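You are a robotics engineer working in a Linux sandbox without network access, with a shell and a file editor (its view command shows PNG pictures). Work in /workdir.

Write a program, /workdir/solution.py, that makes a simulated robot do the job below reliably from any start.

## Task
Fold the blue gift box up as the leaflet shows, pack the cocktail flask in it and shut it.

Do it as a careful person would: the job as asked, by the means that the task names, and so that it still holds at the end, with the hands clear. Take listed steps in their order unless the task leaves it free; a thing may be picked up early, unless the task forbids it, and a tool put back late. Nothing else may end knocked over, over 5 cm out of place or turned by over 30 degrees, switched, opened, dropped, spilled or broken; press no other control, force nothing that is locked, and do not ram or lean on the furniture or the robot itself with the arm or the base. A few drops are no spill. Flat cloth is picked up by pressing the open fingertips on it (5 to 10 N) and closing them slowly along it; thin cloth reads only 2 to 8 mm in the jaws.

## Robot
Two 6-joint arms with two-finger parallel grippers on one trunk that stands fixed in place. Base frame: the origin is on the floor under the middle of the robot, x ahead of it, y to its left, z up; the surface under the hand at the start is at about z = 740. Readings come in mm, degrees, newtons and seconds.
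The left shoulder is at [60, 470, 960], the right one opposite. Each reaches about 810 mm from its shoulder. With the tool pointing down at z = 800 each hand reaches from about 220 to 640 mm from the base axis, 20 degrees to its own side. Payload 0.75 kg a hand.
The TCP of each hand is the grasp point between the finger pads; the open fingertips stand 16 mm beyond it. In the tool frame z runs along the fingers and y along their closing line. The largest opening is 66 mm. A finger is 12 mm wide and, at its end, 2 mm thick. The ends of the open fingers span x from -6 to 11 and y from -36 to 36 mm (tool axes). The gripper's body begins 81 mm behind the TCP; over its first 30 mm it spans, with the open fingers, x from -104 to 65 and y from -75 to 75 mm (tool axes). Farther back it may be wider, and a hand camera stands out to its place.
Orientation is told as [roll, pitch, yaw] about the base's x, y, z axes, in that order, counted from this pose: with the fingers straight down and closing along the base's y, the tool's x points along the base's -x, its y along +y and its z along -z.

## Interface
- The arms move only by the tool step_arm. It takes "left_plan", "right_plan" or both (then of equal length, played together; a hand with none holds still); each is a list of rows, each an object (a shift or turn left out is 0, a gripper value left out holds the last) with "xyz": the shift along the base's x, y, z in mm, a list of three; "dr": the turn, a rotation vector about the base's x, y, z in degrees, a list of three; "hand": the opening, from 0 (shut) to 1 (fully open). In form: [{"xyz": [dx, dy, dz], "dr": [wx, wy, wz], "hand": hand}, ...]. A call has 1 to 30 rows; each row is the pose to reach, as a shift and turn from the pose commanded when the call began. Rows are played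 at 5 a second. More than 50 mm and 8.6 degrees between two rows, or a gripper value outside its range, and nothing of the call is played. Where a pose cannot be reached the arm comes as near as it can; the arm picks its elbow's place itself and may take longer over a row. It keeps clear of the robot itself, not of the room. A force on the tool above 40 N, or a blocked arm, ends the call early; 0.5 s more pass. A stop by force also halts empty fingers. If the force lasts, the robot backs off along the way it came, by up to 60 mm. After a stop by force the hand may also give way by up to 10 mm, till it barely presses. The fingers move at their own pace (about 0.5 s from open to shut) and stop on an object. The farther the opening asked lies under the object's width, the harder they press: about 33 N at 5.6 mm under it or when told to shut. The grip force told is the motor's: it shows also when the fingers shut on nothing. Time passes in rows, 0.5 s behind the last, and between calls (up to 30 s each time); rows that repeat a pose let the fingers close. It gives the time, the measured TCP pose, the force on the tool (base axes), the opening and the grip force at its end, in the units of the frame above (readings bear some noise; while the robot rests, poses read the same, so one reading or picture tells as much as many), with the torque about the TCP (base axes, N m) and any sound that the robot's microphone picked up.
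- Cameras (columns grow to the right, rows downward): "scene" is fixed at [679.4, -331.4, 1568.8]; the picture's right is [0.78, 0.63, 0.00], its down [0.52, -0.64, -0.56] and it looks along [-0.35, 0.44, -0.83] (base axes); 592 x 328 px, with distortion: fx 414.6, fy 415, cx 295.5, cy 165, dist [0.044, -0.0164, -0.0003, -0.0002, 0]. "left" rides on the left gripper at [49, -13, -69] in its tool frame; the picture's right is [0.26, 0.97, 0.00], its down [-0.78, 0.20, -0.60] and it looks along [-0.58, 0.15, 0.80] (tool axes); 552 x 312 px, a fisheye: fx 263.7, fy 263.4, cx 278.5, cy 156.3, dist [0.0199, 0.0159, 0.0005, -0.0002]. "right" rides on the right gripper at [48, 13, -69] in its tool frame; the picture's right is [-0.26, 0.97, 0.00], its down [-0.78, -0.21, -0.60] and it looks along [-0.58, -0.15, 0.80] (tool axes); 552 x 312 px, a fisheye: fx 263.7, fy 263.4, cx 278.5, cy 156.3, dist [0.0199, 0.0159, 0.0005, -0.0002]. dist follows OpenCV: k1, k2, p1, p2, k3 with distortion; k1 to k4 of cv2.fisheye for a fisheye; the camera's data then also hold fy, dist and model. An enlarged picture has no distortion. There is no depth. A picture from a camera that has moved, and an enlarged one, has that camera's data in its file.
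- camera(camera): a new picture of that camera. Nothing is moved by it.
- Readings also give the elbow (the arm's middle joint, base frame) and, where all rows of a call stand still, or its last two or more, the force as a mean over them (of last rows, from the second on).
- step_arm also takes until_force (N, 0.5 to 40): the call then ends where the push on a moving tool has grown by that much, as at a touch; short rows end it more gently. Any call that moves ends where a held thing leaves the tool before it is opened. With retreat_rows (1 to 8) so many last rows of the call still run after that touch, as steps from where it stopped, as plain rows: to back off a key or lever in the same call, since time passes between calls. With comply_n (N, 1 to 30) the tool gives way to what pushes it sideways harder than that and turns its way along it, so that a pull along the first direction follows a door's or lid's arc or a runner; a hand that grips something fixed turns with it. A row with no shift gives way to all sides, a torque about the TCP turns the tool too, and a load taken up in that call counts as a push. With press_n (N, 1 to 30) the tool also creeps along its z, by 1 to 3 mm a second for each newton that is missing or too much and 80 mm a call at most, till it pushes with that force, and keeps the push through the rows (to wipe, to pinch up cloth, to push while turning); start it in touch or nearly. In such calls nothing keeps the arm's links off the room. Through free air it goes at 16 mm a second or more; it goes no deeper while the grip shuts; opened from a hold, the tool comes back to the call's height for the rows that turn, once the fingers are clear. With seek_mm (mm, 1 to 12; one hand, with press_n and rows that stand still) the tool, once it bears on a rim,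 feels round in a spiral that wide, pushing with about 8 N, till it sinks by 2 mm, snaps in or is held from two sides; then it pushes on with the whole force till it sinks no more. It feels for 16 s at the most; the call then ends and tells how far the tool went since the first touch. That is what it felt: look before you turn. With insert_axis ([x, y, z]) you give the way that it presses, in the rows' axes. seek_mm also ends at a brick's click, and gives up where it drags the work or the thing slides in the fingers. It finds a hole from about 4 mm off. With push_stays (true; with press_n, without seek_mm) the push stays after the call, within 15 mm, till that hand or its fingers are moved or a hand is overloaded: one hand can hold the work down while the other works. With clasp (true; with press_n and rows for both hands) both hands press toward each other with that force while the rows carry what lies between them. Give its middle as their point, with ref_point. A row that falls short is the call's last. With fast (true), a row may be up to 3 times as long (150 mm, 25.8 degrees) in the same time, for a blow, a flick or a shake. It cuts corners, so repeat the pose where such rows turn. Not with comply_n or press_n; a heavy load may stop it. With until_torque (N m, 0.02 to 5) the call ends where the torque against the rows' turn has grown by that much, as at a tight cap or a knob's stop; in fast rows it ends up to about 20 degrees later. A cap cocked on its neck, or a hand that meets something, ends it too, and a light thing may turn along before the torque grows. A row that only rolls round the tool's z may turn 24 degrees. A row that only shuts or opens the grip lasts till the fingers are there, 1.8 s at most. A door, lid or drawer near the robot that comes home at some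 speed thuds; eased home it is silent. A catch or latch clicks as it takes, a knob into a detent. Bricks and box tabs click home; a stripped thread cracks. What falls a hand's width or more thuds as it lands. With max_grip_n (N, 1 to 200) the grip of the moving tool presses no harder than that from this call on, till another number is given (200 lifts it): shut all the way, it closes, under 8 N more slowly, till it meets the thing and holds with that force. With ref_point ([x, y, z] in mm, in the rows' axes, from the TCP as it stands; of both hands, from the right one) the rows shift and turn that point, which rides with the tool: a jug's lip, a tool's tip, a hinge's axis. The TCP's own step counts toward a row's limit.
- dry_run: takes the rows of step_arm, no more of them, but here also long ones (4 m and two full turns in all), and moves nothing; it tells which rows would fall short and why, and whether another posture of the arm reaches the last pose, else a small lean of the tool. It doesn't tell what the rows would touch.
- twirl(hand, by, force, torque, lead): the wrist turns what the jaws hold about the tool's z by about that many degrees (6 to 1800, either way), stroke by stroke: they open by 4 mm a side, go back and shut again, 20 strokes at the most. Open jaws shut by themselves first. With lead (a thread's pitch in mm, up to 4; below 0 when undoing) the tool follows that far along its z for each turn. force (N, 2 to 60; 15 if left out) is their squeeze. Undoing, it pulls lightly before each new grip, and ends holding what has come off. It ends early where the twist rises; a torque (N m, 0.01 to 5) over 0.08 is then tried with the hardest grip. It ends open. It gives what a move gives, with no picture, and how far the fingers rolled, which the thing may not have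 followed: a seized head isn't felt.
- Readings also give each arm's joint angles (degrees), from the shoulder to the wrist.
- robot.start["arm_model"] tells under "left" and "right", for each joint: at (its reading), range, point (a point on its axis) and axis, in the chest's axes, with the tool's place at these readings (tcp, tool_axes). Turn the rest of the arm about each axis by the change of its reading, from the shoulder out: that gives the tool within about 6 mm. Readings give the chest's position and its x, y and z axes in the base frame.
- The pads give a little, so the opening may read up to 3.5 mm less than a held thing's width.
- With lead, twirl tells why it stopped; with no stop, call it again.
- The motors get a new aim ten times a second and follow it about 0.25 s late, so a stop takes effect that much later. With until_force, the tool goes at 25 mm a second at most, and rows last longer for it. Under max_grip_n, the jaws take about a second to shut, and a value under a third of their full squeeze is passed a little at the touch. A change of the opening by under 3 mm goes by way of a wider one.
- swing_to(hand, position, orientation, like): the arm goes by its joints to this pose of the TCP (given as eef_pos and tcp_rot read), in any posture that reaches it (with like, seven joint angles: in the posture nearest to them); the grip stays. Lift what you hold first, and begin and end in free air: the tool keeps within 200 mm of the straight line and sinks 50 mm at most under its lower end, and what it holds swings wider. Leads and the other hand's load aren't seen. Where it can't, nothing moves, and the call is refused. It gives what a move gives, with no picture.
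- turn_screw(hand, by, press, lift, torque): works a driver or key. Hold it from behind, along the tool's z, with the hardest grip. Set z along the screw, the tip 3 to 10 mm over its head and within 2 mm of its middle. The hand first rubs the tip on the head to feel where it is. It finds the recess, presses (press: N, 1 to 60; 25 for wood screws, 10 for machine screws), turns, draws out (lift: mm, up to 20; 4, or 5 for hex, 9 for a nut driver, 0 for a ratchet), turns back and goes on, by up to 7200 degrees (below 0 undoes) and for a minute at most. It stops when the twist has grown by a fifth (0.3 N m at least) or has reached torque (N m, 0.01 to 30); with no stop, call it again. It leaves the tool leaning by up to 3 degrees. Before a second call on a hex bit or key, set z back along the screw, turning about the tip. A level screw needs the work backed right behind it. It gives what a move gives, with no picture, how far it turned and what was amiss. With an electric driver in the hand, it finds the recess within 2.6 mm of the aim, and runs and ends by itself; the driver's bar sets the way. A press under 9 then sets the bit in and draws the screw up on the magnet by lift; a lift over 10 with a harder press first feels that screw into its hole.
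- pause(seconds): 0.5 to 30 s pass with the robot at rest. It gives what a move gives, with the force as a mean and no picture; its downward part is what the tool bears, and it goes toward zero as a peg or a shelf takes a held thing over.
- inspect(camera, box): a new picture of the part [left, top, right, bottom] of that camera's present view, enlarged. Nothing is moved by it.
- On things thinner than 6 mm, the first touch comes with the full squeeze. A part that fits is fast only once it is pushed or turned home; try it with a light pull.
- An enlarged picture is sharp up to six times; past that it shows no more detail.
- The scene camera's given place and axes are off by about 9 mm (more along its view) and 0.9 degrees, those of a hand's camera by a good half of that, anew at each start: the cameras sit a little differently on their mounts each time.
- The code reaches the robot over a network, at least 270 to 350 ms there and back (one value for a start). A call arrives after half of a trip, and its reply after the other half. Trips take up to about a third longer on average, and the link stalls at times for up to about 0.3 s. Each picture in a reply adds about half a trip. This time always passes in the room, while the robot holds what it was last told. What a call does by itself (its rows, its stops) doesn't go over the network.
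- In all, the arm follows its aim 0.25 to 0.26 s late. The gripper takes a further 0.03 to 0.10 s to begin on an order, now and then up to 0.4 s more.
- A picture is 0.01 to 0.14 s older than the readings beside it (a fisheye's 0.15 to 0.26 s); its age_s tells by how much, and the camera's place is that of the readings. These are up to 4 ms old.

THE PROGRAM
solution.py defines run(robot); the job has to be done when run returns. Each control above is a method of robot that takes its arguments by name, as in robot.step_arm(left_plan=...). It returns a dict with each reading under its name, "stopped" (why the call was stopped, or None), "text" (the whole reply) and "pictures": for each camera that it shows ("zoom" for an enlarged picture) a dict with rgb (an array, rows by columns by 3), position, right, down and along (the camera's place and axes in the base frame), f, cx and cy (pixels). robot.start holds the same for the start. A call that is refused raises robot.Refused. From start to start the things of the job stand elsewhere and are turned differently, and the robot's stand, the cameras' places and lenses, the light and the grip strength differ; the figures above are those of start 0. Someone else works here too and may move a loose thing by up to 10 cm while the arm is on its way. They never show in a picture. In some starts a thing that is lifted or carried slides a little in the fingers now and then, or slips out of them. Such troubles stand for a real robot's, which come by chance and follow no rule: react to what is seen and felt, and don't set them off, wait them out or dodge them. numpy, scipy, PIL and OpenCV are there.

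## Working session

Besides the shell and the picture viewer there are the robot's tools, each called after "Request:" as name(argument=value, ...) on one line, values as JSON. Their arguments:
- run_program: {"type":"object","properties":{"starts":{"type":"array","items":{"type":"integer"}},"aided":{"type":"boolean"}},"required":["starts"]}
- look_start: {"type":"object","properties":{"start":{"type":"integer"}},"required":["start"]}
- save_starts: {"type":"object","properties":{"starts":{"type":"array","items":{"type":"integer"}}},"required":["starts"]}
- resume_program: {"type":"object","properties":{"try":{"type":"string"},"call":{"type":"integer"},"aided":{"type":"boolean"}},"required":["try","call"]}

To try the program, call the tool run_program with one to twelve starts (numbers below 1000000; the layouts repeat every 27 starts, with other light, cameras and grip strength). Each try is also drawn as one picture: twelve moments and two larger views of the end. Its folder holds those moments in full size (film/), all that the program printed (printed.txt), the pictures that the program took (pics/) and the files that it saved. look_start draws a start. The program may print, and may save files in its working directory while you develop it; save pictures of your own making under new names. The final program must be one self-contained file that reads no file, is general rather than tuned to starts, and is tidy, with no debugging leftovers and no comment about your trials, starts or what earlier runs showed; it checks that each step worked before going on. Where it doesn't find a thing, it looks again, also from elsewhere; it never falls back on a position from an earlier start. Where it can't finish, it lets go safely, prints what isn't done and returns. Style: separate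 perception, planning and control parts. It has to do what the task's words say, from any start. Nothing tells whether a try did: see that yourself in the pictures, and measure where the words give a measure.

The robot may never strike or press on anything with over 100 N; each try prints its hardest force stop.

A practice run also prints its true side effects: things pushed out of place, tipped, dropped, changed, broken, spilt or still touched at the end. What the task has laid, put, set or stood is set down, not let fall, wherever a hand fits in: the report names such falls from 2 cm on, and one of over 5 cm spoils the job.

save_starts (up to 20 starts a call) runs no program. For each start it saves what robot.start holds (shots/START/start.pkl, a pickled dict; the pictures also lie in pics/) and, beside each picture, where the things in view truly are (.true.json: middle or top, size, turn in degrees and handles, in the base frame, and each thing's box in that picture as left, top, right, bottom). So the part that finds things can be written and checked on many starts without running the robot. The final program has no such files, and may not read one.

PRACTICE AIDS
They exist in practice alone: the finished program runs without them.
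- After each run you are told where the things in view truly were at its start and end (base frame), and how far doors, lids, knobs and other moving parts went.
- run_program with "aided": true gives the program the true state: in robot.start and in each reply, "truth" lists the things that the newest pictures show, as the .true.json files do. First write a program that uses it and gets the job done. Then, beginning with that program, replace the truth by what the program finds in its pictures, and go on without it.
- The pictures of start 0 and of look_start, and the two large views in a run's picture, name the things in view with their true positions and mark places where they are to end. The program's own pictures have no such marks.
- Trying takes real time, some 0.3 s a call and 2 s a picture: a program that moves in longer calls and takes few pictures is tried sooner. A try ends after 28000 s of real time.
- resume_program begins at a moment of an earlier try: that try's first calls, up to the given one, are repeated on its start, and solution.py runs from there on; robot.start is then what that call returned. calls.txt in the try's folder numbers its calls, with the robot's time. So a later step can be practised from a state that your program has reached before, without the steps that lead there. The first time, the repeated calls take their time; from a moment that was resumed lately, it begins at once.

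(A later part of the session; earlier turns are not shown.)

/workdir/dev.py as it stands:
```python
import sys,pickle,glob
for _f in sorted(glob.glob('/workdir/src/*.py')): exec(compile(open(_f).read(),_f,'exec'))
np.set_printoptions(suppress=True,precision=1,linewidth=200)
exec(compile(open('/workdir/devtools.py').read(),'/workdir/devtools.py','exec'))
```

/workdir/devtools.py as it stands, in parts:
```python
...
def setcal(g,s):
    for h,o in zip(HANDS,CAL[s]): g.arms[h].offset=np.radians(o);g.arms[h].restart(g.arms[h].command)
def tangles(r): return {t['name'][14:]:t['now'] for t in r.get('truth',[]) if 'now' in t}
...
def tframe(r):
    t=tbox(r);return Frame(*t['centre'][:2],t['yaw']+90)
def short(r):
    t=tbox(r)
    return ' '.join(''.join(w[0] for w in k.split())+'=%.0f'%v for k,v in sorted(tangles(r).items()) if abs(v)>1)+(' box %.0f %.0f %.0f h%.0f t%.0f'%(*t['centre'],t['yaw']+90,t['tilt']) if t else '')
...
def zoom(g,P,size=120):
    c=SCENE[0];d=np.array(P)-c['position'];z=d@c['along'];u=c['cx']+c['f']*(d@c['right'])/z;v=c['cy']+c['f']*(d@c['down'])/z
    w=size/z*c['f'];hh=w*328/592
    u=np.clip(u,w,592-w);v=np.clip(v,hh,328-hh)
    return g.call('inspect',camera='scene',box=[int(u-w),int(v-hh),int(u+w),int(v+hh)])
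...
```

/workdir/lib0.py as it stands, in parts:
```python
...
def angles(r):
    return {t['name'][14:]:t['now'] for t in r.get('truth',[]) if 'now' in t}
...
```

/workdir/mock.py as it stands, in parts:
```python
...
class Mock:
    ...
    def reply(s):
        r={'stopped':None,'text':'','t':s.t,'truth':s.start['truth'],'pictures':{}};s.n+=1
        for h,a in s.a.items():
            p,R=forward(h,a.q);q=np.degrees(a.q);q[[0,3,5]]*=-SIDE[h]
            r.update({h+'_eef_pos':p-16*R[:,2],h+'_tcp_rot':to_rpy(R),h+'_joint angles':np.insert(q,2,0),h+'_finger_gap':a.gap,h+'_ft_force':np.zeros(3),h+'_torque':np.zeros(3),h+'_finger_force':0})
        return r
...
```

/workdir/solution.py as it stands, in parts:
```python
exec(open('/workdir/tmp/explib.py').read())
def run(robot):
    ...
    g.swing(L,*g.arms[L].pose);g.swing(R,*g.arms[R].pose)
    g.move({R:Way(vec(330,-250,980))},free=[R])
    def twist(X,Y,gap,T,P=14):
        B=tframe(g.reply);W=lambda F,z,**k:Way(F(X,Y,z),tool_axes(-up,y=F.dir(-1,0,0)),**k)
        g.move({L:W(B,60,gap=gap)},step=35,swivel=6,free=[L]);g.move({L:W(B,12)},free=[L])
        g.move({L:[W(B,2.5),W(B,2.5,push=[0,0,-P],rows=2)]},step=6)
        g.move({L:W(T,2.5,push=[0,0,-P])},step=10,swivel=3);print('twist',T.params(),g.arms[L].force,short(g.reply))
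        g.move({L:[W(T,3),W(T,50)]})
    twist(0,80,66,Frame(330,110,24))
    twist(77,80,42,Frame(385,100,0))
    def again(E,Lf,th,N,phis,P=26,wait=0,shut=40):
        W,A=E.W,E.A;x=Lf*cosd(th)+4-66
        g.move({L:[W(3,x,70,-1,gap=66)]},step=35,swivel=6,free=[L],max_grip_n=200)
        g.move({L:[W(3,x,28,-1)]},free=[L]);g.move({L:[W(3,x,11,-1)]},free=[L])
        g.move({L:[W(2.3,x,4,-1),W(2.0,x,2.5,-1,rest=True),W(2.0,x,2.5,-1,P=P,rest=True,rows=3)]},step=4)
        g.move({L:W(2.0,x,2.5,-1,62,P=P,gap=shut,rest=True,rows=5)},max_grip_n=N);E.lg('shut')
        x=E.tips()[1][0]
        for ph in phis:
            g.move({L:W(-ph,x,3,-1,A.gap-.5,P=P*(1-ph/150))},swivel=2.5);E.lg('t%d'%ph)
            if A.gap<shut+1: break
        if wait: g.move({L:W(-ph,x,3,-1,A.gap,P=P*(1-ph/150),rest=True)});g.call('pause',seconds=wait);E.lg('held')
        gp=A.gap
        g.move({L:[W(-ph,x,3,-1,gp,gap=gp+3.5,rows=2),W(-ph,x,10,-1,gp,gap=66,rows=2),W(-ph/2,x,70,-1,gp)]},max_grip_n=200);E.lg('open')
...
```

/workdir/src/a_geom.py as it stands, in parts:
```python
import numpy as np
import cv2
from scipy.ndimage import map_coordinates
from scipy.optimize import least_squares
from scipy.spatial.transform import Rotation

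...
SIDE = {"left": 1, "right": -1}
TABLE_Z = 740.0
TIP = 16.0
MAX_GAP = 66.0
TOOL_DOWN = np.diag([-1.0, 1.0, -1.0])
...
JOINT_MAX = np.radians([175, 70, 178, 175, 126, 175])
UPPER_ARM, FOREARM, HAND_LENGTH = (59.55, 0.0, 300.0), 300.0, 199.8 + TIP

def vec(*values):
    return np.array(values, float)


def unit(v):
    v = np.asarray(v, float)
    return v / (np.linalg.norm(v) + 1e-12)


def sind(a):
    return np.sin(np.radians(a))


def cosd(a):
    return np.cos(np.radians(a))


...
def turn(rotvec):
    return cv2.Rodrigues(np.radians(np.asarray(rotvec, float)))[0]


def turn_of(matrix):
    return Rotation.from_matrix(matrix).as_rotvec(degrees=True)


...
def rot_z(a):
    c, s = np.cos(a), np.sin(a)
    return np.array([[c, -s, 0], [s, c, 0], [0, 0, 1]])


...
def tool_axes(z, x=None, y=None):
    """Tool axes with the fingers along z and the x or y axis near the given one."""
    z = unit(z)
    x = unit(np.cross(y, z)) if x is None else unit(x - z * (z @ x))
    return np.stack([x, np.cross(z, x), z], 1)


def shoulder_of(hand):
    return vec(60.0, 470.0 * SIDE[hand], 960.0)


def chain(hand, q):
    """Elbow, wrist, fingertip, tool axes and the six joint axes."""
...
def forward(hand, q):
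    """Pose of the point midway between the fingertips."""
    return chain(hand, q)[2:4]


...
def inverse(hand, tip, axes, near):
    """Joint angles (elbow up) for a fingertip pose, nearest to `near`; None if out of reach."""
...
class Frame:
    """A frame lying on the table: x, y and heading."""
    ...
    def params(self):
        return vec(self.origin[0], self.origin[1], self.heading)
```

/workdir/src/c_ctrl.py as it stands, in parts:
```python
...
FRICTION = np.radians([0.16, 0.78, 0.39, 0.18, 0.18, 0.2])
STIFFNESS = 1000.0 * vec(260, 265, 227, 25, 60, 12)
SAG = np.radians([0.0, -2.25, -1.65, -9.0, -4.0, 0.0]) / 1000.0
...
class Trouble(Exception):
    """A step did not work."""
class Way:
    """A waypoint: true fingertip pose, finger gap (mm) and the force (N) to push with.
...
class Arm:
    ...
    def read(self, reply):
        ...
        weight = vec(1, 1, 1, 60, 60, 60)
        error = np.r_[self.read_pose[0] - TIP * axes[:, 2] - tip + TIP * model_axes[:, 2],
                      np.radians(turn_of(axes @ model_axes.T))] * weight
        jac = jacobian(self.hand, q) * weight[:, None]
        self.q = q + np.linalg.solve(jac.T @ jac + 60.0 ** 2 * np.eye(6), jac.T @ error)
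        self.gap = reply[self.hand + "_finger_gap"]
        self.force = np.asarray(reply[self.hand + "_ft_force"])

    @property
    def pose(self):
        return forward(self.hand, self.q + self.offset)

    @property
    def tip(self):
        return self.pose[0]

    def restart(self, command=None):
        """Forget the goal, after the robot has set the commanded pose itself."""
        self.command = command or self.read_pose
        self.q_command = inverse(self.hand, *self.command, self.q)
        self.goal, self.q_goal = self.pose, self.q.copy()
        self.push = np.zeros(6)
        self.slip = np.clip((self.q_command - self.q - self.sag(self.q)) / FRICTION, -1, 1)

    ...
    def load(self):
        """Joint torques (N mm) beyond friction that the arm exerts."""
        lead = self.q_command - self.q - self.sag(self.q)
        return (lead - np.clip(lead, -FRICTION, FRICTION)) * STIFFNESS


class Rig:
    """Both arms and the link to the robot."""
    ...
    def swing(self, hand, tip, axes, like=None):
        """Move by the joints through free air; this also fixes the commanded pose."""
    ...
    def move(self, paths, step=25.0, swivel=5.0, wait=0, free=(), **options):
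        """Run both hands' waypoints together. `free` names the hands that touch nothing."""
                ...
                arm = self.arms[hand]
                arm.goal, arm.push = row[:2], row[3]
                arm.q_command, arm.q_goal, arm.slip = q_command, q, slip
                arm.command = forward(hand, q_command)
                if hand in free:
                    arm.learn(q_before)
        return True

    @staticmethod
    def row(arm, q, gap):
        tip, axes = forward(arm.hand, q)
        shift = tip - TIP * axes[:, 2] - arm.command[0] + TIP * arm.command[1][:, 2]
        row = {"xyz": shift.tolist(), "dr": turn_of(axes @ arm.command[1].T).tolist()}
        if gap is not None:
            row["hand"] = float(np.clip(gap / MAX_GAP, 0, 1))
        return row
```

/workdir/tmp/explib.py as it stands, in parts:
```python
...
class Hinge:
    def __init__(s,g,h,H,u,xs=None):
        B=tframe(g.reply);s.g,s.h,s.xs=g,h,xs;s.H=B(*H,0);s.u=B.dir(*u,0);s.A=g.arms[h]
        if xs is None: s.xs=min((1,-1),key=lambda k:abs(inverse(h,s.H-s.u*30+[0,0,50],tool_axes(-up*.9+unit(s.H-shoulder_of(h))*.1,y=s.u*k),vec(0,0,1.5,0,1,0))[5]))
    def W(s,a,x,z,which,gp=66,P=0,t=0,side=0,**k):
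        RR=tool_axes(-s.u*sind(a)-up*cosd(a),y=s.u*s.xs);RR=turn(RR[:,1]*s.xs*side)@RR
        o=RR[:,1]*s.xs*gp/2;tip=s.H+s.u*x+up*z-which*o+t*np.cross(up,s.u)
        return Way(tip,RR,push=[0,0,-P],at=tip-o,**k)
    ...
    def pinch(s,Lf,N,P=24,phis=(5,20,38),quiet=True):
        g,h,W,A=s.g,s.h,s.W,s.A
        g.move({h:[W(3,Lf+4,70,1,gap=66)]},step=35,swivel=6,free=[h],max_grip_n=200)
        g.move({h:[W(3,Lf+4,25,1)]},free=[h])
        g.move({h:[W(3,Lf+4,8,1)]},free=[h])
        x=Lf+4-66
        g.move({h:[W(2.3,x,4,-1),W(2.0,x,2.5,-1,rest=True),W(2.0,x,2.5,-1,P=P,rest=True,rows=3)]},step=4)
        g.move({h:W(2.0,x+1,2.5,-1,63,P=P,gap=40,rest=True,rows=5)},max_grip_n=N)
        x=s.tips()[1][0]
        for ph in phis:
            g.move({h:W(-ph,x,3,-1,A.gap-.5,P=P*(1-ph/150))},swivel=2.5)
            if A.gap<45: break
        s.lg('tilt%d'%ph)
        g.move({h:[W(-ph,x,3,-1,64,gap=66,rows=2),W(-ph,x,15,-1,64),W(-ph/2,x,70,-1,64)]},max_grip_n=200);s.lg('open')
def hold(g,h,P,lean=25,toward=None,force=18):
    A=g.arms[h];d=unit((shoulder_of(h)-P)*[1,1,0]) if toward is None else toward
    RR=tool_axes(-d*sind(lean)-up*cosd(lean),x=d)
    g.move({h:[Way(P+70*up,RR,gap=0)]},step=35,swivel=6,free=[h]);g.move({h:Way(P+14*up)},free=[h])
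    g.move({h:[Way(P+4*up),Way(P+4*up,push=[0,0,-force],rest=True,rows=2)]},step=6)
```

```bash
cd /workdir && cat > src/b1_box.py <<'E'
# ----------------------------------------------------------------------------
# The box: panels in the box frame (X towards the lid, Y to the left, z up)
# ----------------------------------------------------------------------------
CARD = 3.0


class Panel:
    """A flat panel, hinged to its parent along the line through `hinge` across `outward`."""

    def __init__(self, parent, hinge, outward, length, outline):
        self.parent, self.length = parent, length
        self.hinge, self.outward = vec(*hinge, CARD / 2), vec(*outward, 0)
        self.outline = np.array(outline, float)
        (x0, y0), (x1, y1) = self.outline.min(0), self.outline.max(0)
        grid = np.array([(x, y) for x in np.linspace(x0, x1, int((x1 - x0) / 12) + 2)
                         for y in np.linspace(y0, y1, int((y1 - y0) / 12) + 2)])
        inside = [cv2.pointPolygonTest(self.outline.astype("f4"), tuple(p), True) > -1 for p in grid]
        flat = np.vstack([grid[inside], self.outline])
        self.points = np.c_[flat, np.full(len(flat), CARD / 2)]


def mirrored(half):
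    return half + [(x, -y) for x, y in half[::-1] if y]


def make_panels():
    panels = {
        "base": Panel(None, (0, 0), (1, 0), 0, mirrored([(51.5, 88.3), (-51.5, 88.3)])),
        "front wall": Panel("base", (-51.5, 0), (-1, 0), 50.5, mirrored(
            [(-51.5, 85), (-102, 85), (-102, 10.7), (-96.5, 9.2), (-92.7, 5.3), (-91.3, 0)])),
        "back wall": Panel("base", (51.5, 0), (1, 0), 51, mirrored([(51.5, 85), (102.6, 85)])),
        "lid": Panel("back wall", (102.6, 0), (1, 0), 99.4, mirrored([(102.6, 77.3), (202, 77.3)])),
        "tuck flap": Panel("lid", (202, 0), (1, 0), 44.7, mirrored(
            [(202, 72), (226, 72), (234, 70.7), (240.5, 66.5), (245, 60), (246.7, 52)])),
    }
    ear = [(55, 85), (55, 127.5), (59, 131.5), (84.5, 131.5), (99, 107), (100.5, 85)]
    wing = [(104.8, 77.3), (106, 84), (110, 91), (116, 98.5), (124.5, 105.5), (147.5, 118.5), (181, 118.5),
            (195.5, 77.3)]
    for side, s in SIDE.items():
        def add(name, parent, x, y, length, outline):
            panels[side + " " + name] = Panel(parent, (x, s * y), (0, s), length, [(a, s * b) for a, b in outline])

        add("front ear", "front wall", -72, 85, 46.5, [(-x, y) for x, y in ear])
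        add("back ear", "back wall", 72, 85, 46.5, ear)
        add("lid wing", "lid", 164, 77.3, 41.2, wing)
        add("outer wall", "base", 0, 88.3, 51.2, [(53, 88.3), (53, 139.5), (-53, 139.5), (-53, 88.3)])
        add("wall top", side + " outer wall", 0, 139.5, 6.6,
            [(48.7, 139.5), (48.4, 146.1), (-48.4, 146.1), (-48.7, 139.5)])
        add("inner wall", side + " wall top", 0, 146.1, 47.9,
            [(48.4, 146.1), (45.5, 194), (10, 194), (8.5, 196.5), (-8.5, 196.5), (-10, 194), (-45.5, 194),
             (-48.4, 146.1)])
    return panels


PANELS = make_panels()


class Box:
    """Where the box lies and how far each crease is folded (degrees)."""

    def __init__(self, frame, angles=None):
        self.frame = frame
        self.angles = dict.fromkeys(PANELS, 0.0)
        self.angles.update(angles or {})

    def changed(self, angles=None, frame=None):
        return Box(frame or self.frame, {**self.angles, **(angles or {})})

    def placement(self, name):
        """Rotation and shift that take a panel from the flat blank to where it is."""
        panel = PANELS[name]
        if panel.parent is None:
            return self.frame.axes, self.frame.origin
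        axes, origin = self.placement(panel.parent)
        fold = turn(self.angles[name] * vec(panel.outward[1], -panel.outward[0], 0))
        return axes @ fold, origin + axes @ (panel.hinge - fold @ panel.hinge)

    def place(self, name, points):
        axes, origin = self.placement(name)
        return np.asarray(points, float) @ axes.T + origin

    def points(self, names=PANELS):
        return np.vstack([self.place(name, PANELS[name].points) for name in names])


E
cat > src/b2_space.py <<'E'
# ----------------------------------------------------------------------------
# Free space: the shape of the arms and what they must keep clear of
# ----------------------------------------------------------------------------
HAND_BLOCKS = [((-20, -76, -118), (30, 76, -94)), ((38, -24, -112), (66, 24, -84)),
               ((-115, -26, -160), (-62, 26, -116)), ((-70, -30, -150), (30, 30, -116)),
               ((-28, -34, -235), (28, 34, -118))]
ROBOT_BLOCKS = [((-400, -700, 855), (182, 700, 915)), ((-400, -150, 0), (120, 150, 855))]
ARM_RADIUS = 34.0


def hand_blocks(gap):
    """The hand as blocks in its tool axes, from the point between the fingertips."""
    blocks = list(HAND_BLOCKS)
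    for near, far in ((0, 8), (8, 18), (18, 30), (30, 46), (46, 66), (66, 94)):
        inner, outer = gap / 2 + 0.08 * near, gap / 2 + min(2 + 0.42 * far, 26)
        width = min(5.5 + 0.32 * far, 28)
        blocks += [((-width, inner, -far), (width, outer, -near)), ((-width, -outer, -far), (width, -inner, -near))]
    return np.array(blocks, float)


@lru_cache(None)
def hand_points(gap):
    points = []
    for low, high in hand_blocks(gap):
        lines = [np.linspace(a, b, int((b - a) / 30) + 2) for a, b in zip(low, high)]
        points.append(np.stack(np.meshgrid(*lines), -1).reshape(-1, 3))
    return np.vstack(points)


def block_distance(points, blocks):
    blocks = np.asarray(blocks, float)
    beyond = np.maximum(blocks[:, 0] - points[:, None], points[:, None] - blocks[:, 1])
    return float((np.linalg.norm(np.maximum(beyond, 0), axis=2) + np.minimum(beyond.max(2), 0)).min())


class Shape:
    """The room that an arm takes up at true joint angles q."""

    def __init__(self, hand, q, gap):
        elbow, wrist, self.tip, self.axes, _ = chain(hand, q)
        self.gap = 6 * int(round(gap / 6))
        self.spine = np.linspace(wrist, elbow, 9)
        self.points = self.tip + hand_points(self.gap) @ self.axes.T

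    def distance(self, points, limit=60.0):
        """Distance to a cloud of points, up to `limit`."""
        if not len(points):
            return limit
        limit = min(limit, cdist(points, self.spine).min() - ARM_RADIUS)
        local = (points - self.tip) @ self.axes
        near = local[np.all(np.abs(local - (-25, 0, -118)) < vec(90, 76, 118) + max(limit, 0), axis=1)]
        return min(limit, block_distance(near, hand_blocks(self.gap))) if len(near) else limit

    def distance_to_arm(self, other):
        return min(self.distance(other.points), other.distance(self.points),
                   cdist(self.spine, other.spine).min() - 2 * ARM_RADIUS)

    def distance_to_robot(self):
        return min(block_distance(self.points, ROBOT_BLOCKS), block_distance(self.spine, ROBOT_BLOCKS) - ARM_RADIUS)

    def height(self):
        return self.points[:, 2].min() - TABLE_Z


def posture(hand, tip, axes):
    """True joint angles for a pose, wrist bent downwards and well within all limits; or None."""
    q = inverse(hand, tip, axes, vec(0, 0, 1.5, 0, 1.2, 0))
    if q is None:
        return None
    if q[4] < 0:
        q[3:] = q[3] + np.pi, -q[4], q[5] + np.pi
    q[[3, 5]] = (q[[3, 5]] + np.pi) % (2 * np.pi) - np.pi
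    return q if np.all(q > SAFE_MIN) and np.all(q < SAFE_MAX) else None


E
python3 - <<'E'
s=open('src/a_geom.py').read()
s=s.replace("import numpy as np\n","from functools import lru_cache\n\nimport numpy as np\n").replace("from scipy.spatial.transform","from scipy.spatial.distance import cdist\nfrom scipy.spatial.transform")
s=s.replace("UPPER_ARM, FOREARM","SAFE_MIN = np.radians([-165, -95, 24, -150, 12, -166])\nSAFE_MAX = np.radians([165, 66, 165, 150, 120, 166])\nUPPER_ARM, FOREARM",1)
s=s.replace("TIP = 16.0\n","UP = np.array([0.0, 0.0, 1.0])\nTIP = 16.0\n")
open('src/a_geom.py','w').write(s)
E
python3 - <<'E'
import pickle,numpy as np
d=pickle.load(open('/workdir/shots/9/start.pkl','rb'))
for h in('left','right'): print([ (j.get('range'),j.get('at')) for j in d['arm_model'][h]['joints']] if 'joints' in d['arm_model'][h] else d['arm_model'][h])
E
cat runs/030_start9/calls.txt | head -20; ls runs/030_start9
```

```text
{'at': [50.91, 11.19, 0.0, 85.33, 0.07, 84.19, 50.64], 'range': [[-175.0, 175.0], [-104.0, 70.0], [0.0, 0.0], [2.0, 178.0], [-175.0, 175.0], [-105.0, 126.0], [-175.0, 175.0]], 'point': [[60.0, 470.0, -48.0], [60.0, 470.0, 0.0], [60.0, 470.0, 0.0], [133.5, 379.5, 282.7], [258.8, 225.2, 260.0], [321.5, 148.1, 248.7], [320.6, 149.1, 144.0]], 'axis': [[0.0, 0.0, -1.0], [0.7761, 0.6306, 0.0], [0.0, 0.0, 0.0], [0.7761, 0.6306, 0.0], [-0.6265, 0.7711, 0.1135], [0.7761, 0.6307, -0.0013], [0.0088, -0.0088, 0.9999]], 'slides': [False, False, False, False, False, False, False], 'tcp': [319.8, 149.9, 49.0], 'tool_axes': [[-1.0, 0.0037, 0.0081], [0.0037, 1.0, 0.0088], [-0.008, 0.0088, -0.9999]]}
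{'at': [53.72, 24.43, 0.0, 66.98, -0.02, 89.48, 53.47], 'range': [[-175.0, 175.0], [-104.0, 70.0], [0.0, 0.0], [2.0, 178.0], [-175.0, 175.0], [-105.0, 126.0], [-175.0, 175.0]], 'point': [[60.0, -470.0, -48.0], [60.0, -470.0, 0.0], [60.0, -470.0, 0.0], [165.5, -326.3, 248.5], [283.8, -165.1, 243.6], [343.0, -84.5, 241.1], [342.0, -85.8, 136.4]], 'axis': [[0.0, 0.0, 1.0], [-0.8061, 0.5917, 0.0], [0.0, 0.0, 0.0], [-0.8061, 0.5917, 0.0], [0.5916, 0.8059, -0.0246], [-0.8061, 0.5917, -0.0004], [-0.0089, -0.0127, -0.9999]], 'slides': [False, False, False, False, False, False, False], 'tcp': [341.3, -87.1, 41.4], 'tool_axes': [[-1.0, -0.0034, 0.0081], [-0.0035, 0.9999, -0.0127], [-0.0081, -0.0127, -0.9999]]}
1 1.0 s swing_to
2 2.1 s swing_to
3 4.4 s step_arm
4 8.4 s step_arm
5 9.7 s step_arm
6 11.3 s step_arm
7 13.6 s step_arm
8 15.1 s step_arm
9 16.5 s step_arm
10 18.1 s step_arm
11 19.8 s step_arm
12 22.4 s step_arm
13 23.8 s step_arm
calls.txt
film
film.png
log.pkl
pics
printed.txt
solution.py
```

```bash
cd /workdir && cat >> src/b2_space.py <<'E'
def joint_line(hand, start, end, step=38.0, swivel=7.0):
    """Joint angles from start (left out) to end, a row of the robot apart."""
    poses = [forward(hand, q) for q in np.linspace(start, end, 7)]
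    pace = max(max(np.linalg.norm(b[0] - a[0]) / step, np.linalg.norm(turn_of(b[1] @ a[1].T)) / swivel)
               for a, b in zip(poses, poses[1:]))
    return list(np.linspace(start, end, int(6 * pace) + 2)[1:])


def plan_route(hand, start, end, gap, other, things):
    """A way in joint space that keeps clear of the other arm, the robot, the table and the things."""
    def room(q):
        shape = Shape(hand, q, gap)
        return vec(shape.height(), shape.distance_to_robot(), shape.distance_to_arm(other), shape.distance(things))

    def shifted(q, shift):
        tip, axes = forward(hand, q)
        found = posture(hand, tip + shift, axes)
        return q if found is None or np.abs(found - q).max() > 1.2 else found

    wanted = vec(30, 15, 30, 22)
    ends = [(forward(hand, q)[0], np.minimum(room(q) - 2.0, wanted)) for q in (start, end)]

    def clear(q):
        tip = forward(hand, q)[0]
        least = np.min([need + 0.1 * max(np.linalg.norm(tip - at) - 30, 0) for at, need in ends] + [wanted], 0)
        return np.all(room(q) >= least)

    homeward = unit((shoulder_of(hand) - forward(hand, end)[0]) * (0, 1, 0))
    routes = [[]] + [[shifted(start, a * UP + b * homeward), shifted(end, a * UP + b * homeward)]
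                     for a, b in ((35, 0), (70, 0), (40, 70), (120, 40), (70, 140), (190, 100))]
    rng = np.random.default_rng(0)
    for _ in range(120):
        vias = [shifted(q, rng.uniform((-60, -90, 0), (90, 90, 200)) + 50 * homeward) for q in (start, end)]
        middle = (vias[0] + vias[1]) / 2 + rng.normal(0, 0.25, 6) - vec(0, 0.2, 0, 0, 0, 0)
        routes.append([vias[0], np.clip(middle, SAFE_MIN, SAFE_MAX), vias[1]])
    for vias in routes:
        stops = [start] + vias + [end]
        line = [q for a, b in zip(stops, stops[1:]) for q in joint_line(hand, a, b)]
        if all(clear(q) for q in line[::3] + line[1::3] + line[2::3]):
            return line
    return None


E
python3 - <<'E'
s=open('src/c_ctrl.py').read()
s=s.replace('''    def restart(self, command=None):''','''    @property
    def shape(self):
        return Shape(self.hand, self.q + self.offset, self.gap)

    def restart(self, command=None):''')
s=s.replace('''    @staticmethod
    def row(''','''    def travel(self, hand, way, things, **options):
        """Go to a waypoint through free air, round the things and the other arm."""
        arm = self.arms[hand]
        end = posture(hand, way.tip, way.axes)
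        gap = arm.gap if way.gap is None else way.gap
        line = None if end is None else plan_route(hand, arm.q_goal + arm.offset, end, gap,
                                                   self.arms[OTHER[hand]].shape, things)
        if line is None:
            raise Trouble("no free way for the %s arm to %s" % (hand, np.round(way.tip)))
        path = [Way(*forward(hand, q), gap=way.gap if 3 * i >= len(line) - 1 else None) for i, q in enumerate(line)]
        if not self.move({hand: path}, step=50, swivel=8.5, free=[hand], **options):
            raise Trouble("the %s arm was stopped on its way" % hand)

    @staticmethod
    def row(''')
open('src/c_ctrl.py','w').write(s)
s=open('src/a_geom.py').read()
s=s.replace('TABLE_Z = 740.0','OTHER = {"left": "right", "right": "left"}\nTABLE_Z = 740.0')
open('src/a_geom.py','w').write(s)
s=open('devtools.py').read()
s+='''
MID={'base':(0,0),'back wall':(77,0),'front wall':(-76.8,0),'lid':(152.3,0),'tuck flap':(224.3,0)}
for _n,_s in SIDE.items():
    for _k,_v in{'back ear':(75.6,107.15),'front ear':(-75.7,107.15),'inner wall':(0,170.9),'lid wing':(153.4,95.25),'outer wall':(0,114.05),'wall top':(0,142.9)}.items(): MID[_n+' '+_k]=(_v[0],_s*_v[1])
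KNOWN={}
def tbx(r):
    KNOWN.update(tangles(r));F=tframe(r);T={t['name'][14:] or 'base':t['centre'] for t in r['truth'] if t['name'].startswith('blue')}
    b0=Box(Frame(0,0,0),KNOWN);ks=[k for k in T if k in MID]
    a=np.array([b0.place(k,(*MID[k],1.5))[:2] for k in ks]);b=np.array([T[k][:2] for k in ks],float)
    if len(ks)<4: return Box(F,KNOWN)
    th=np.angle(((b-b.mean(0))@[1,1j]*np.conj((a-a.mean(0))@[1,1j])).sum())
    return Box(Frame(*(b.mean(0)-rot_z(th)[:2,:2]@a.mean(0)),np.degrees(th)),KNOWN)
import os
def save(g,name,extra=None):
    pickle.dump(dict(t=g.reply['t'],arms={h:vars(a) for h,a in g.arms.items()},known=KNOWN,extra=extra),open('ck_%s.pkl'%name,'wb'));print('== %s t=%.1f'%(name,g.reply['t']))
def load(g,run,name):
    d=pickle.load(open(glob.glob('/workdir/runs/%s*/ck_%s.pkl'%(run,name))[0],'rb'));KNOWN.update(d['known'])
    for h,a in g.arms.items(): vars(a).update(d['arms'][h])
    if hasattr(g.robot,'restore'): g.robot.restore(g)
    return d['extra']
'''
open('devtools.py','w').write(s)
s=open('tmp/explib.py').read()
s=s.replace("B=tframe(g.reply);s.g","B=tbx(g.reply).frame;s.g")
s=s.replace("g.move({h:[W(3,Lf+4,70,1,gap=66)]},step=35,swivel=6,free=[h],max_grip_n=200)","go(g,h,W(3,Lf+4,70,1,gap=66))")
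s=s.replace("g.move({h:[Way(P+70*up,RR,gap=0)]},step=35,swivel=6,free=[h])","go(g,h,Way(P+70*up,RR,gap=0))")
s+='''
def go(g,h,w): g.travel(h,w,tbx(g.reply).points(),max_grip_n=200)
'''
open('tmp/explib.py','w').write(s)
s=open('solution.py').read()
s=s.replace("g.move({L:[W(3,x,70,-1,gap=66)]},step=35,swivel=6,free=[L],max_grip_n=200)","go(g,L,W(3,x,70,-1,gap=66))")
s=s.replace("g.move({L:W(B,60,gap=gap)},step=35,swivel=6,free=[L]);","go(g,L,W(B,60,gap=gap));g.move({L:W(B,30)},free=[L]);")
s=s.replace("    twist(0,80,66,Frame(330,110,24))\n    twist(77,80,42,Frame(385,100,0))","    twist(77,80,42,Frame(330,110,30))\n    twist(77,80,42,Frame(390,100,0))")
s=s.replace("g.arms[L].force,short","g.arms[L].force,g.arms[L].tip-g.arms[L].goal[0],short")
open('solution.py','w').write(s)
E
time python3 mock.py 9 | tail -1
```

```text
Traceback (most recent call last):
  File "/workdir/mock.py", line 43, in <module>
    m=Mock(st);runpy.run_path(sys.argv[2] if len(sys.argv)>2 else '/workdir/solution.py')['run'](m);print('MOCK done: %d calls %.0f s'%(m.n,m.t))
               ~~~~~~~~~~~~~~~~~~~~~~~~~~~~~~~~~~~~~~~~~~~~~~~~~~~~~~~~~~~~~~~~~~~~~~~~~~~~~~~~~^^^
  File "/workdir/solution.py", line 12, in run
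    twist(77,80,42,Frame(330,110,30))
    ~~~~~^^^^^^^^^^^^^^^^^^^^^^^^^^^^
  File "/workdir/solution.py", line 8, in twist
    go(g,L,W(B,60,gap=gap));g.move({L:W(B,30)},free=[L]);g.move({L:W(B,12)},free=[L])
    ~~^^^^^^^^^^^^^^^^^^^^^
  File "<string>", line 37, in go
  File "/workdir/devtools.py", line 39, in tbx
    KNOWN.update(tangles(r));F=tframe(r);T={t['name'][14:] or 'base':t['centre'] for t in r['truth'] if t['name'].startswith('blue')}
                                                                     ~^^^^^^^^^^
KeyError: 'centre'

real	0m0.798s
user	0m0.764s
sys	0m0.108s
```

```bash
cd /workdir && sed -i "s/if t\['name'\].startswith('blue')}/if t['name'].startswith('blue') and 'centre' in t}/" devtools.py && time python3 mock.py 9 | tail -1
```

```text
MOCK done: 55 calls 111 s
real	0m0.948s
user	0m1.051s
sys	0m0.087s
```

Request:
run_program(starts=[9], aided=true)

```text
start 9: the program ran to its end; ended at 153 s after 64 calls; force stops 1, the hardest at 40 N; side effects: none; picture: runs/031_start9/film.png
truly, at the start (base frame, mm): blue gift box middle [314.0, 98.0, 741.0], turned -86.0 degrees; cocktail flask middle [482.0, -138.0, 752.0], turned -127.0 degrees; blue gift box inside top [318.0, 98.0, 743.0], turned -86.0 degrees; blue gift box right inner wall middle [324.0, -73.0, 741.0], turned to 0.0 degrees (shut 90.0, open 0.0); blue gift box right wall top middle [322.0, -45.0, 741.0], turned to -0.0 degrees (shut 90.0, open 0.0); blue gift box right outer wall middle [321.0, -16.0, 741.0], turned to -0.0 degrees (shut 90.0, open 0.0); blue gift box left outer wall middle [307.0, 212.0, 741.0], turned to -0.0 degrees (shut 90.0, open 0.0); blue gift box right back ear middle [396.0, -5.0, 741.0], turned to 0.0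 degrees (shut 90.0, open 0.0); blue gift box back wall middle [391.0, 102.0, 741.0], turned to -0.0 degrees (shut 90.0, open 0.0); blue gift box left back ear middle [382.0, 209.0, 741.0], turned to 0.0 degrees (shut 90.0, open 0.0); blue gift box left wall top middle [305.0, 240.0, 741.0], turned to -0.0 degrees (shut 90.0, open 0.0); blue gift box front wall middle [237.0, 93.0, 741.0], turned to 0.0 degrees (shut 90.0, open 0.0); blue gift box left front ear middle [231.0, 200.0, 741.0], turned to -0.0 degrees (shut 90.0, open 0.0); blue gift box right front ear middle [245.0, -14.0, 741.0], turned to -0.0 degrees (shut 90.0, open 0.0); blue gift box left inner wall middle [303.0, 268.0, 741.0], turned to 0.0 degrees (shut 90.0, open 0.0); blue gift box lid middle [466.0, 107.0, 741.0], turned to -0.0 degrees (shut 90.0, open 0.0)
truly, at the end (base frame, mm): blue gift box middle [384.0, 86.0, 741.0], turned -93.0 degrees; cocktail flask middle [482.0, -138.0, 752.0], turned -127.0 degrees; blue gift box inside top [388.0, 86.0, 743.0], turned -93.0 degrees; blue gift box left back ear middle [465.0, 188.0, 750.0], turned to 21.9 degrees (shut 90.0, open 0.0); blue gift box left outer wall middle [390.0, 200.0, 742.0], turned to 0.4 degrees (shut 90.0, open 0.0); blue gift box left wall top middle [391.0, 229.0, 742.0], turned to 0.0 degrees (shut 90.0, open 0.0); blue gift box left lid wing middle [542.0, 174.0, 742.0], turned to 0.4 degrees (shut 90.0, open 0.0); blue gift box back wall middle [462.0, 83.0, 742.0], turned to 0.1 degrees (shut 90.0, open 0.0); blue gift box left inner wall middle [392.0, 257.0, 742.0], turned to -0.0 degrees (shut 90.0, open 0.0); blue gift box lid middle [537.0, 79.0, 742.0], turned to 0.3 degrees (shut 90.0, open 0.0); blue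 gift box left front ear middle [314.0, 197.0, 744.0], turned to 0.5 degrees (shut 90.0, open 0.0); blue gift box front wall middle [308.0, 90.0, 743.0], turned to 4.4 degrees (shut 90.0, open 0.0); blue gift box tuck flap middle [608.0, 76.0, 742.0], turned to -0.0 degrees (shut 90.0, open 0.0); blue gift box right back ear middle [455.0, -24.0, 742.0], turned to 0.0 degrees (shut 90.0, open 0.0); blue gift box right lid wing middle [533.0, -16.0, 742.0], turned to 0.0 degrees (shut 90.0, open 0.0); blue gift box right outer wall middle [379.0, -28.0, 742.0], turned to 0.5 degrees (shut 90.0, open 0.0)
truly, parts that move: blue gift box right inner wall turns from 90 (shut) to 0 (open) degrees: 0 at the start, -0.1 to 0 on the way, -0.1 at the end; blue gift box right wall top turns from 90 (shut) to 0 (open) degrees: -0 at the start, -0.2 to -0 on the way, -0.2 at the end; blue gift box right outer wall turns from 90 (shut) to 0 (open) degrees: -0 at the start, -0 to 0.5 on the way, 0.5 at the end; blue gift box left outer wall turns from 90 (shut) to 0 (open) degrees: -0 at the start, -0 to 1 on the way, 0.4 at the end; blue gift box right back ear turns from 90 (shut) to 0 (open) degrees: 0 at the start, 0 to 0 on the way, 0 at the end; blue gift box back wall turns from 90 (shut) to 0 (open) degrees: -0 at the start, -0 to 0.1 on the way, 0.1 at the end; blue gift box left back ear turns from 90 (shut) to 0 (open) degrees: 0 at the start, 0 to 50.9 on the way, 21.9 at the end; blue gift box left wall top turns from 90 (shut) to 0 (open) degrees: -0 at the start, -0 to -0 on the way, 0 at the end
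] [-7.4 -0.2  2.3] F [ 0. 24.] g56.8 11.9  box 377 94 741 h-1 t0 
t6 [36.2 -0.2  7.2] [-4.7 -0.4  2.7] F [-3. 22.] g41.2 2.2  box 375 95 741 h-1 t0 
t11 [33.4  0.3 10.5] [-5.   0.   2.9] F [ 7. 29.] g39.2 0.1  box 375 95 741 h-1 t0 
held [33.4  0.4 10.7] [-5.   0.1  2.9] F [ 2. 24.] g39.2 0.1  box 375 95 741 h-1 t0 
open [43.7  0.6 75. ] [-21.8   0.7  68.4] F [-6. -3.] g65.8 0.1  box 382 92 742 h-2 t0 
shut [50.  -1.1  0.7] [-8.  -1.4  2.4] F [-2. 22.] g58.0 11.7  box 380 93 741 h-2 t0 
t8 [49.  -0.7 10.5] [-7.8 -1.   2.5] F [ 4. 27.] g57.4 11.5 fw=12 box 380 93 741 h-2 t0 
t16 [34.2 -1.  14.3] [-6.3 -1.   3.2] F [-0. 22.] g42.0 0.0  box 379 93 741 h-2 t0 
t24 [29.  -0.9 17.9] [-5.2 -1.1  3.2] F [ 7. 26.] g37.2 0.1  box 378 93 741 h-2 t0 
held [28.5 -0.9 18.2] [-5.4 -1.   3.3] F [ 4. 24.] g37.0 0.2  box 378 93 741 h-2 t0 
open [43.8  0.5 81.2] [-20.9   0.5  67.2] F [-9. -5.] g66.1 0.1  box 385 90 742 h-2 t0 
shut [50.2 -0.3  0.8] [-7.4 -0.7  2.3] F [ 1. 22.] g57.7 12.1  box 383 91 741 h-2 t0 
t8 [49.4  0.2 10.7] [-7.1 -0.2  2.6] F [ 3. 28.] g57.1 11.3 fw=12 box 383 91 741 h-2 t0 
t16 [47.2  0.7 18.1] [-7.3  0.2  2.9] F [ 7. 29.] g56.6 12.1 fw=20 box 383 91 741 h-2 t0 
t24 [25.7 -1.  16. ] [-4.  -1.   3.5] F [-1. 12.] g32.2 0.0 fw=4 box 380 92 742 h-2 t0 
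open [47.2  3.2 30.3] [-11.3   2.5   3.3] F [-2. 10.] g64.4 0.1 fw=4 box 385 89 741 h-2 t0 stopped in row 3 (left hand): the force on the tool passed its limit at 40 N (the readings are from after the stop); the commanded pose is now the measured one
shut [46.5  1.6  1. ] [-13.1   1.3   2.7] F [ 1. 21.] g59.6 7.1 fw=4 box 383 90 742 h-2 t0 
t5 [45.9  1.4  8. ] [-13.3   1.2   2.8] F [ 5. 28.] g59.4 7.6 fw=4 lbe=9 box 383 90 742 h-2 t0 
t20 [41.8  1.  21.6] [-13.1   0.8   3. ] F [ 8. 27.] g58.0 7.0 fw=4 lbe=26 box 383 90 742 h-2 t0 
t35 [33.1  0.1 33.8] [-13.4   0.1   3.7] F [ 9. 28.] g55.4 7.5 fw=4 lbe=44 box 383 90 742 h-2 t0 
open [44.6 -0.7 87. ] [-18.    0.1  66.8] F [-9. -2.] g65.8 0.0 fw=4 lbe=18 box 384 88 741 h-2 t0 
shut [42.2  1.9  0.6] [-15.2   1.7   2.6] F [-1. 23.] g57.4 7.4 fw=4 lbe=18 box 384 89 742 h-2 t0 
t8 [40.4  1.7  9.7] [-15.2   1.5   2.7] F [ 6. 28.] g56.0 7.5 fw=4 lbe=30 box 384 89 742 h-2 t0 
t16 [37.6  1.5 17.1] [-15.2   1.2   3.1] F [10. 30.] g54.6 7.6 fw=4 lbe=41 box 384 89 742 h-2 t0 
t24 [33.8  1.2 23. ] [-14.9   0.9   3.2] F [ 9. 30.] g52.6 7.6 fw=4 lbe=51 box 384 89 742 h-2 t0 
open [42.   0.5 78.7] [-22.1   1.5  65.1] F [-8. -4.] g65.5 0.2 fw=4 lbe=22 box 384 86 741 h-3 t0
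```

```bash
cd /workdir; head -12 runs/031*/printed.txt
```

```text
twist [330. 110.  30.] [ 6.9 -6.8  6. ] [ 0.4 -3.2  0.3]  box 325 106 742 h23 t0
twist [390. 100.   0.] [-14.8   7.6  24.1] [-10.   -6.8   0.4]  box 376 94 742 h-1 t0
shut [49.4  0.1  1. ] [-7.4 -0.2  2.3] F [ 0. 24.] g56.8 11.9  box 377 94 741 h-1 t0 
t6 [36.2 -0.2  7.2] [-4.7 -0.4  2.7] F [-3. 22.] g41.2 2.2  box 375 95 741 h-1 t0 
t11 [33.4  0.3 10.5] [-5.   0.   2.9] F [ 7. 29.] g39.2 0.1  box 375 95 741 h-1 t0 
held [33.4  0.4 10.7] [-5.   0.1  2.9] F [ 2. 24.] g39.2 0.1  box 375 95 741 h-1 t0 
open [43.7  0.6 75. ] [-21.8   0.7  68.4] F [-6. -3.] g65.8 0.1  box 382 92 742 h-2 t0 
shut [50.  -1.1  0.7] [-8.  -1.4  2.4] F [-2. 22.] g58.0 11.7  box 380 93 741 h-2 t0 
t8 [49.  -0.7 10.5] [-7.8 -1.   2.5] F [ 4. 27.] g57.4 11.5 fw=12 box 380 93 741 h-2 t0 
t16 [34.2 -1.  14.3] [-6.3 -1.   3.2] F [-0. 22.] g42.0 0.0  box 379 93 741 h-2 t0 
t24 [29.  -0.9 17.9] [-5.2 -1.1  3.2] F [ 7. 26.] g37.2 0.1  box 378 93 741 h-2 t0 
held [28.5 -0.9 18.2] [-5.4 -1.   3.3] F [ 4. 24.] g37.0 0.2  box 378 93 741 h-2 t0 
```

```bash
cd /workdir
sed -i 's/vec(260, 265, 227, 25, 60, 12)/vec(90, 240, 250, 25, 70, 12)/' src/c_ctrl.py
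cat > tmp/eargrip.py <<'E'
exec(open('/workdir/dev.py').read())
def grip(box,name,sx,gam,flip,r=33,y=103):
    A,o=box.placement(name);z=-vec(sx*sind(gam),cosd(gam),0)
    return A@vec(sx*(51.5+r),y,1.5)+o,A@tool_axes(z,y=UP*flip)
for wall,sx,F in(('front',-1,Frame(385,90,0)),('front',-1,Frame(420,90,0)),('back',1,Frame(320,100,0)),('back',1,Frame(370,100,0))):
  for flip in(1,-1):
    for gam in(10,20,30,40):
        out=[]
        for th in(0,20,45,70,90,110,135,160):
            ok=[]
            for w in range(-70,71,10):
                b=Box(F,{wall+' wall':th,'left %s ear'%wall:w});q=posture('left',*grip(b,'left %s ear'%wall,sx,gam,flip))
                if q is None: continue
                s=Shape('left',q,0)
                if s.height()>5 and s.distance_to_robot()>10 and s.distance(b.points(['left lid wing','lid']))>4: ok.append((w,np.degrees(q[5])))
            out.append('%d..%d(%d)'%(ok[0][0],ok[-1][0],ok[len(ok)//2][1]) if ok else '-')
        if out.count('-')<2: print(wall,F.params()[0],flip,gam,*out)
E
python3 tmp/eargrip.py
```

```text
front 420.0 1 20 40..40(-77) 30..70(-141) 20..70(-158) 40..70(153) - -30..-20(147) -50..-20(106) -70..-30(40)
front 420.0 1 30 - 70..70(146) 20..70(163) 30..70(154) -10..70(144) -70..0(134) -70..-20(78) -70..-30(29)
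back 320.0 1 30 50..50(-163) 30..60(-149) 20..60(-101) 20..70(-36) - -70..-20(-20) -70..-20(11) -70..-30(63)
back 320.0 -1 20 40..70(7) 30..70(41) 20..60(103) 20..40(152) - -70..-40(157) -70..-20(-157) -70..-30(-122)
back 320.0 -1 30 50..70(5) 30..70(30) 20..70(64) 0..40(134) -70..10(144) -70..-30(155) -70..-20(-153) -70..-60(-152)
back 320.0 -1 40 50..70(2) 30..70(24) 10..70(58) -30..50(116) -70..20(140) -70..10(154) -70..-10(-146) -
back 370.0 1 20 40..50(-163) 30..60(-144) 30..60(-93) 70..70(3) - -70..-50(-30) -70..-30(-7) -70..-30(28)
back 370.0 1 40 - 30..50(-148) 10..60(-127) 0..50(-75) -60..70(-44) -70..0(-25) -70..-10(5) -50..-40(87)
back 370.0 -1 20 40..70(4) 30..70(35) 20..60(93) 20..40(144) - -70..-30(152) -70..-20(164) -70..-30(-133)
back 370.0 -1 30 50..70(1) 30..70(26) 20..70(55) 0..70(127) -50..20(144) -70..-20(153) -70..-20(-163) -70..-30(-115)
back 370.0 -1 40 50..60(-2) 30..70(20) 10..70(52) -30..50(108) -60..70(135) -70..20(149) -70..-10(-157) -50..-40(-92)
```

```bash
cd /workdir && cat >> tmp/explib.py <<'E'
def grip(box,name,sx,gam,flip,r=33,y=103,back=0,off=0,**k):
    A,o=box.placement(name);z=-vec(sx*sind(gam),cosd(gam),0)
    return Way(A@(vec(sx*(51.5+r),y,1.5-off)-back*z)+o,A@tool_axes(z,y=UP*flip),**k)
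def lg(g,h,t):
    A=g.arms[h];F=tbx(g.reply).frame
    print(t,F.local(A.tip),'e',A.tip-A.goal[0],'%.1f'%np.linalg.norm(turn_of(A.pose[1]@A.goal[1].T)),'F',A.force.round(),'g%.1f'%A.gap,short(g.reply),g.reply['stopped'] or '',*[l for l in g.reply['text'].split('\n') if 'sound' in l or 'heard' in l or 'short' in l])
def release(g,h):
    A=g.arms[h];g.move({h:[Way(A.goal[0]),Way(A.goal[0]+20*up),Way(A.goal[0]+60*up+unit(shoulder_of(h)-A.tip)*50)]})
E
python3 - <<'E'
s=open('/workdir/tmp/explib.py').read()
s=s.replace("g.move({h:[W(-ph,x,3,-1,64,gap=66,rows=2),W(-ph,x,15,-1,64),W(-ph/2,x,70,-1,64)]},max_grip_n=200)","gp=A.gap;g.move({h:[W(-ph,x,5,-1,gp,gap=gp+3.5,rows=2),W(-ph,x,14,-1,gp,gap=66),W(-ph/2,x,70,-1,gp)]},max_grip_n=200)")
open('/workdir/tmp/explib.py','w').write(s)
E
cat > solution.py <<'E'
exec(open('/workdir/tmp/explib.py').read())
def run(robot):
    g=Rig(robot);setcal(g,9);B=tframe(robot.start);SCENE[0]=robot.start['pictures']['scene']
    g.swing(L,*g.arms[L].pose);g.swing(R,*g.arms[R].pose)
    g.move({R:Way(vec(330,-250,980))},free=[R])
    Hinge(g,L,(72,85),(0,1)).pinch(46.5,9)
    b=tbx(g.reply);n='left back ear'
    G=lambda th,w,**k:grip(b.changed({'back wall':th,n:w}),n,1,30,-1,**k)
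    go(g,L,G(0,55,back=60,off=5,gap=56))
    hold(g,R,b.frame(-20,-55,0),40,b.frame.dir(0,-1,0));b=tbx(g.reply)
    g.move({L:G(0,55,back=30,off=5)},free=[L]);g.move({L:G(0,55,back=8,off=3)},step=10);lg(g,L,'in')
    g.move({L:[G(0,55,gap=30,rows=2),G(0,55,gap=0,rows=4)]});lg(g,L,'grip');save(g,'grip')
    path=[(0,55),(20,52),(45,45),(70,25),(90,0),(100,-20),(110,-40)]
    for a,c in zip(path,path[1:]):
        g.move({L:[G(*p) for p in np.linspace(a,c,5)[1:]]},swivel=6);lg(g,L,c)
    g.move({L:[G(*c,gap=40,rows=2),G(*c,back=70)]});lg(g,L,'off');save(g,'off')
    zoom(g,B(0,0,20),200)
E
python3 mock.py 9 | tail -3
```

```text
off [ 75.6 145.3  82.6] e [-0.2  0.1 -0.1] 0.0 F [0. 0. 0.] g40.0  box 314 98 741 h4 t0 
== off t=48.6
MOCK done: 25 calls 49 s
```

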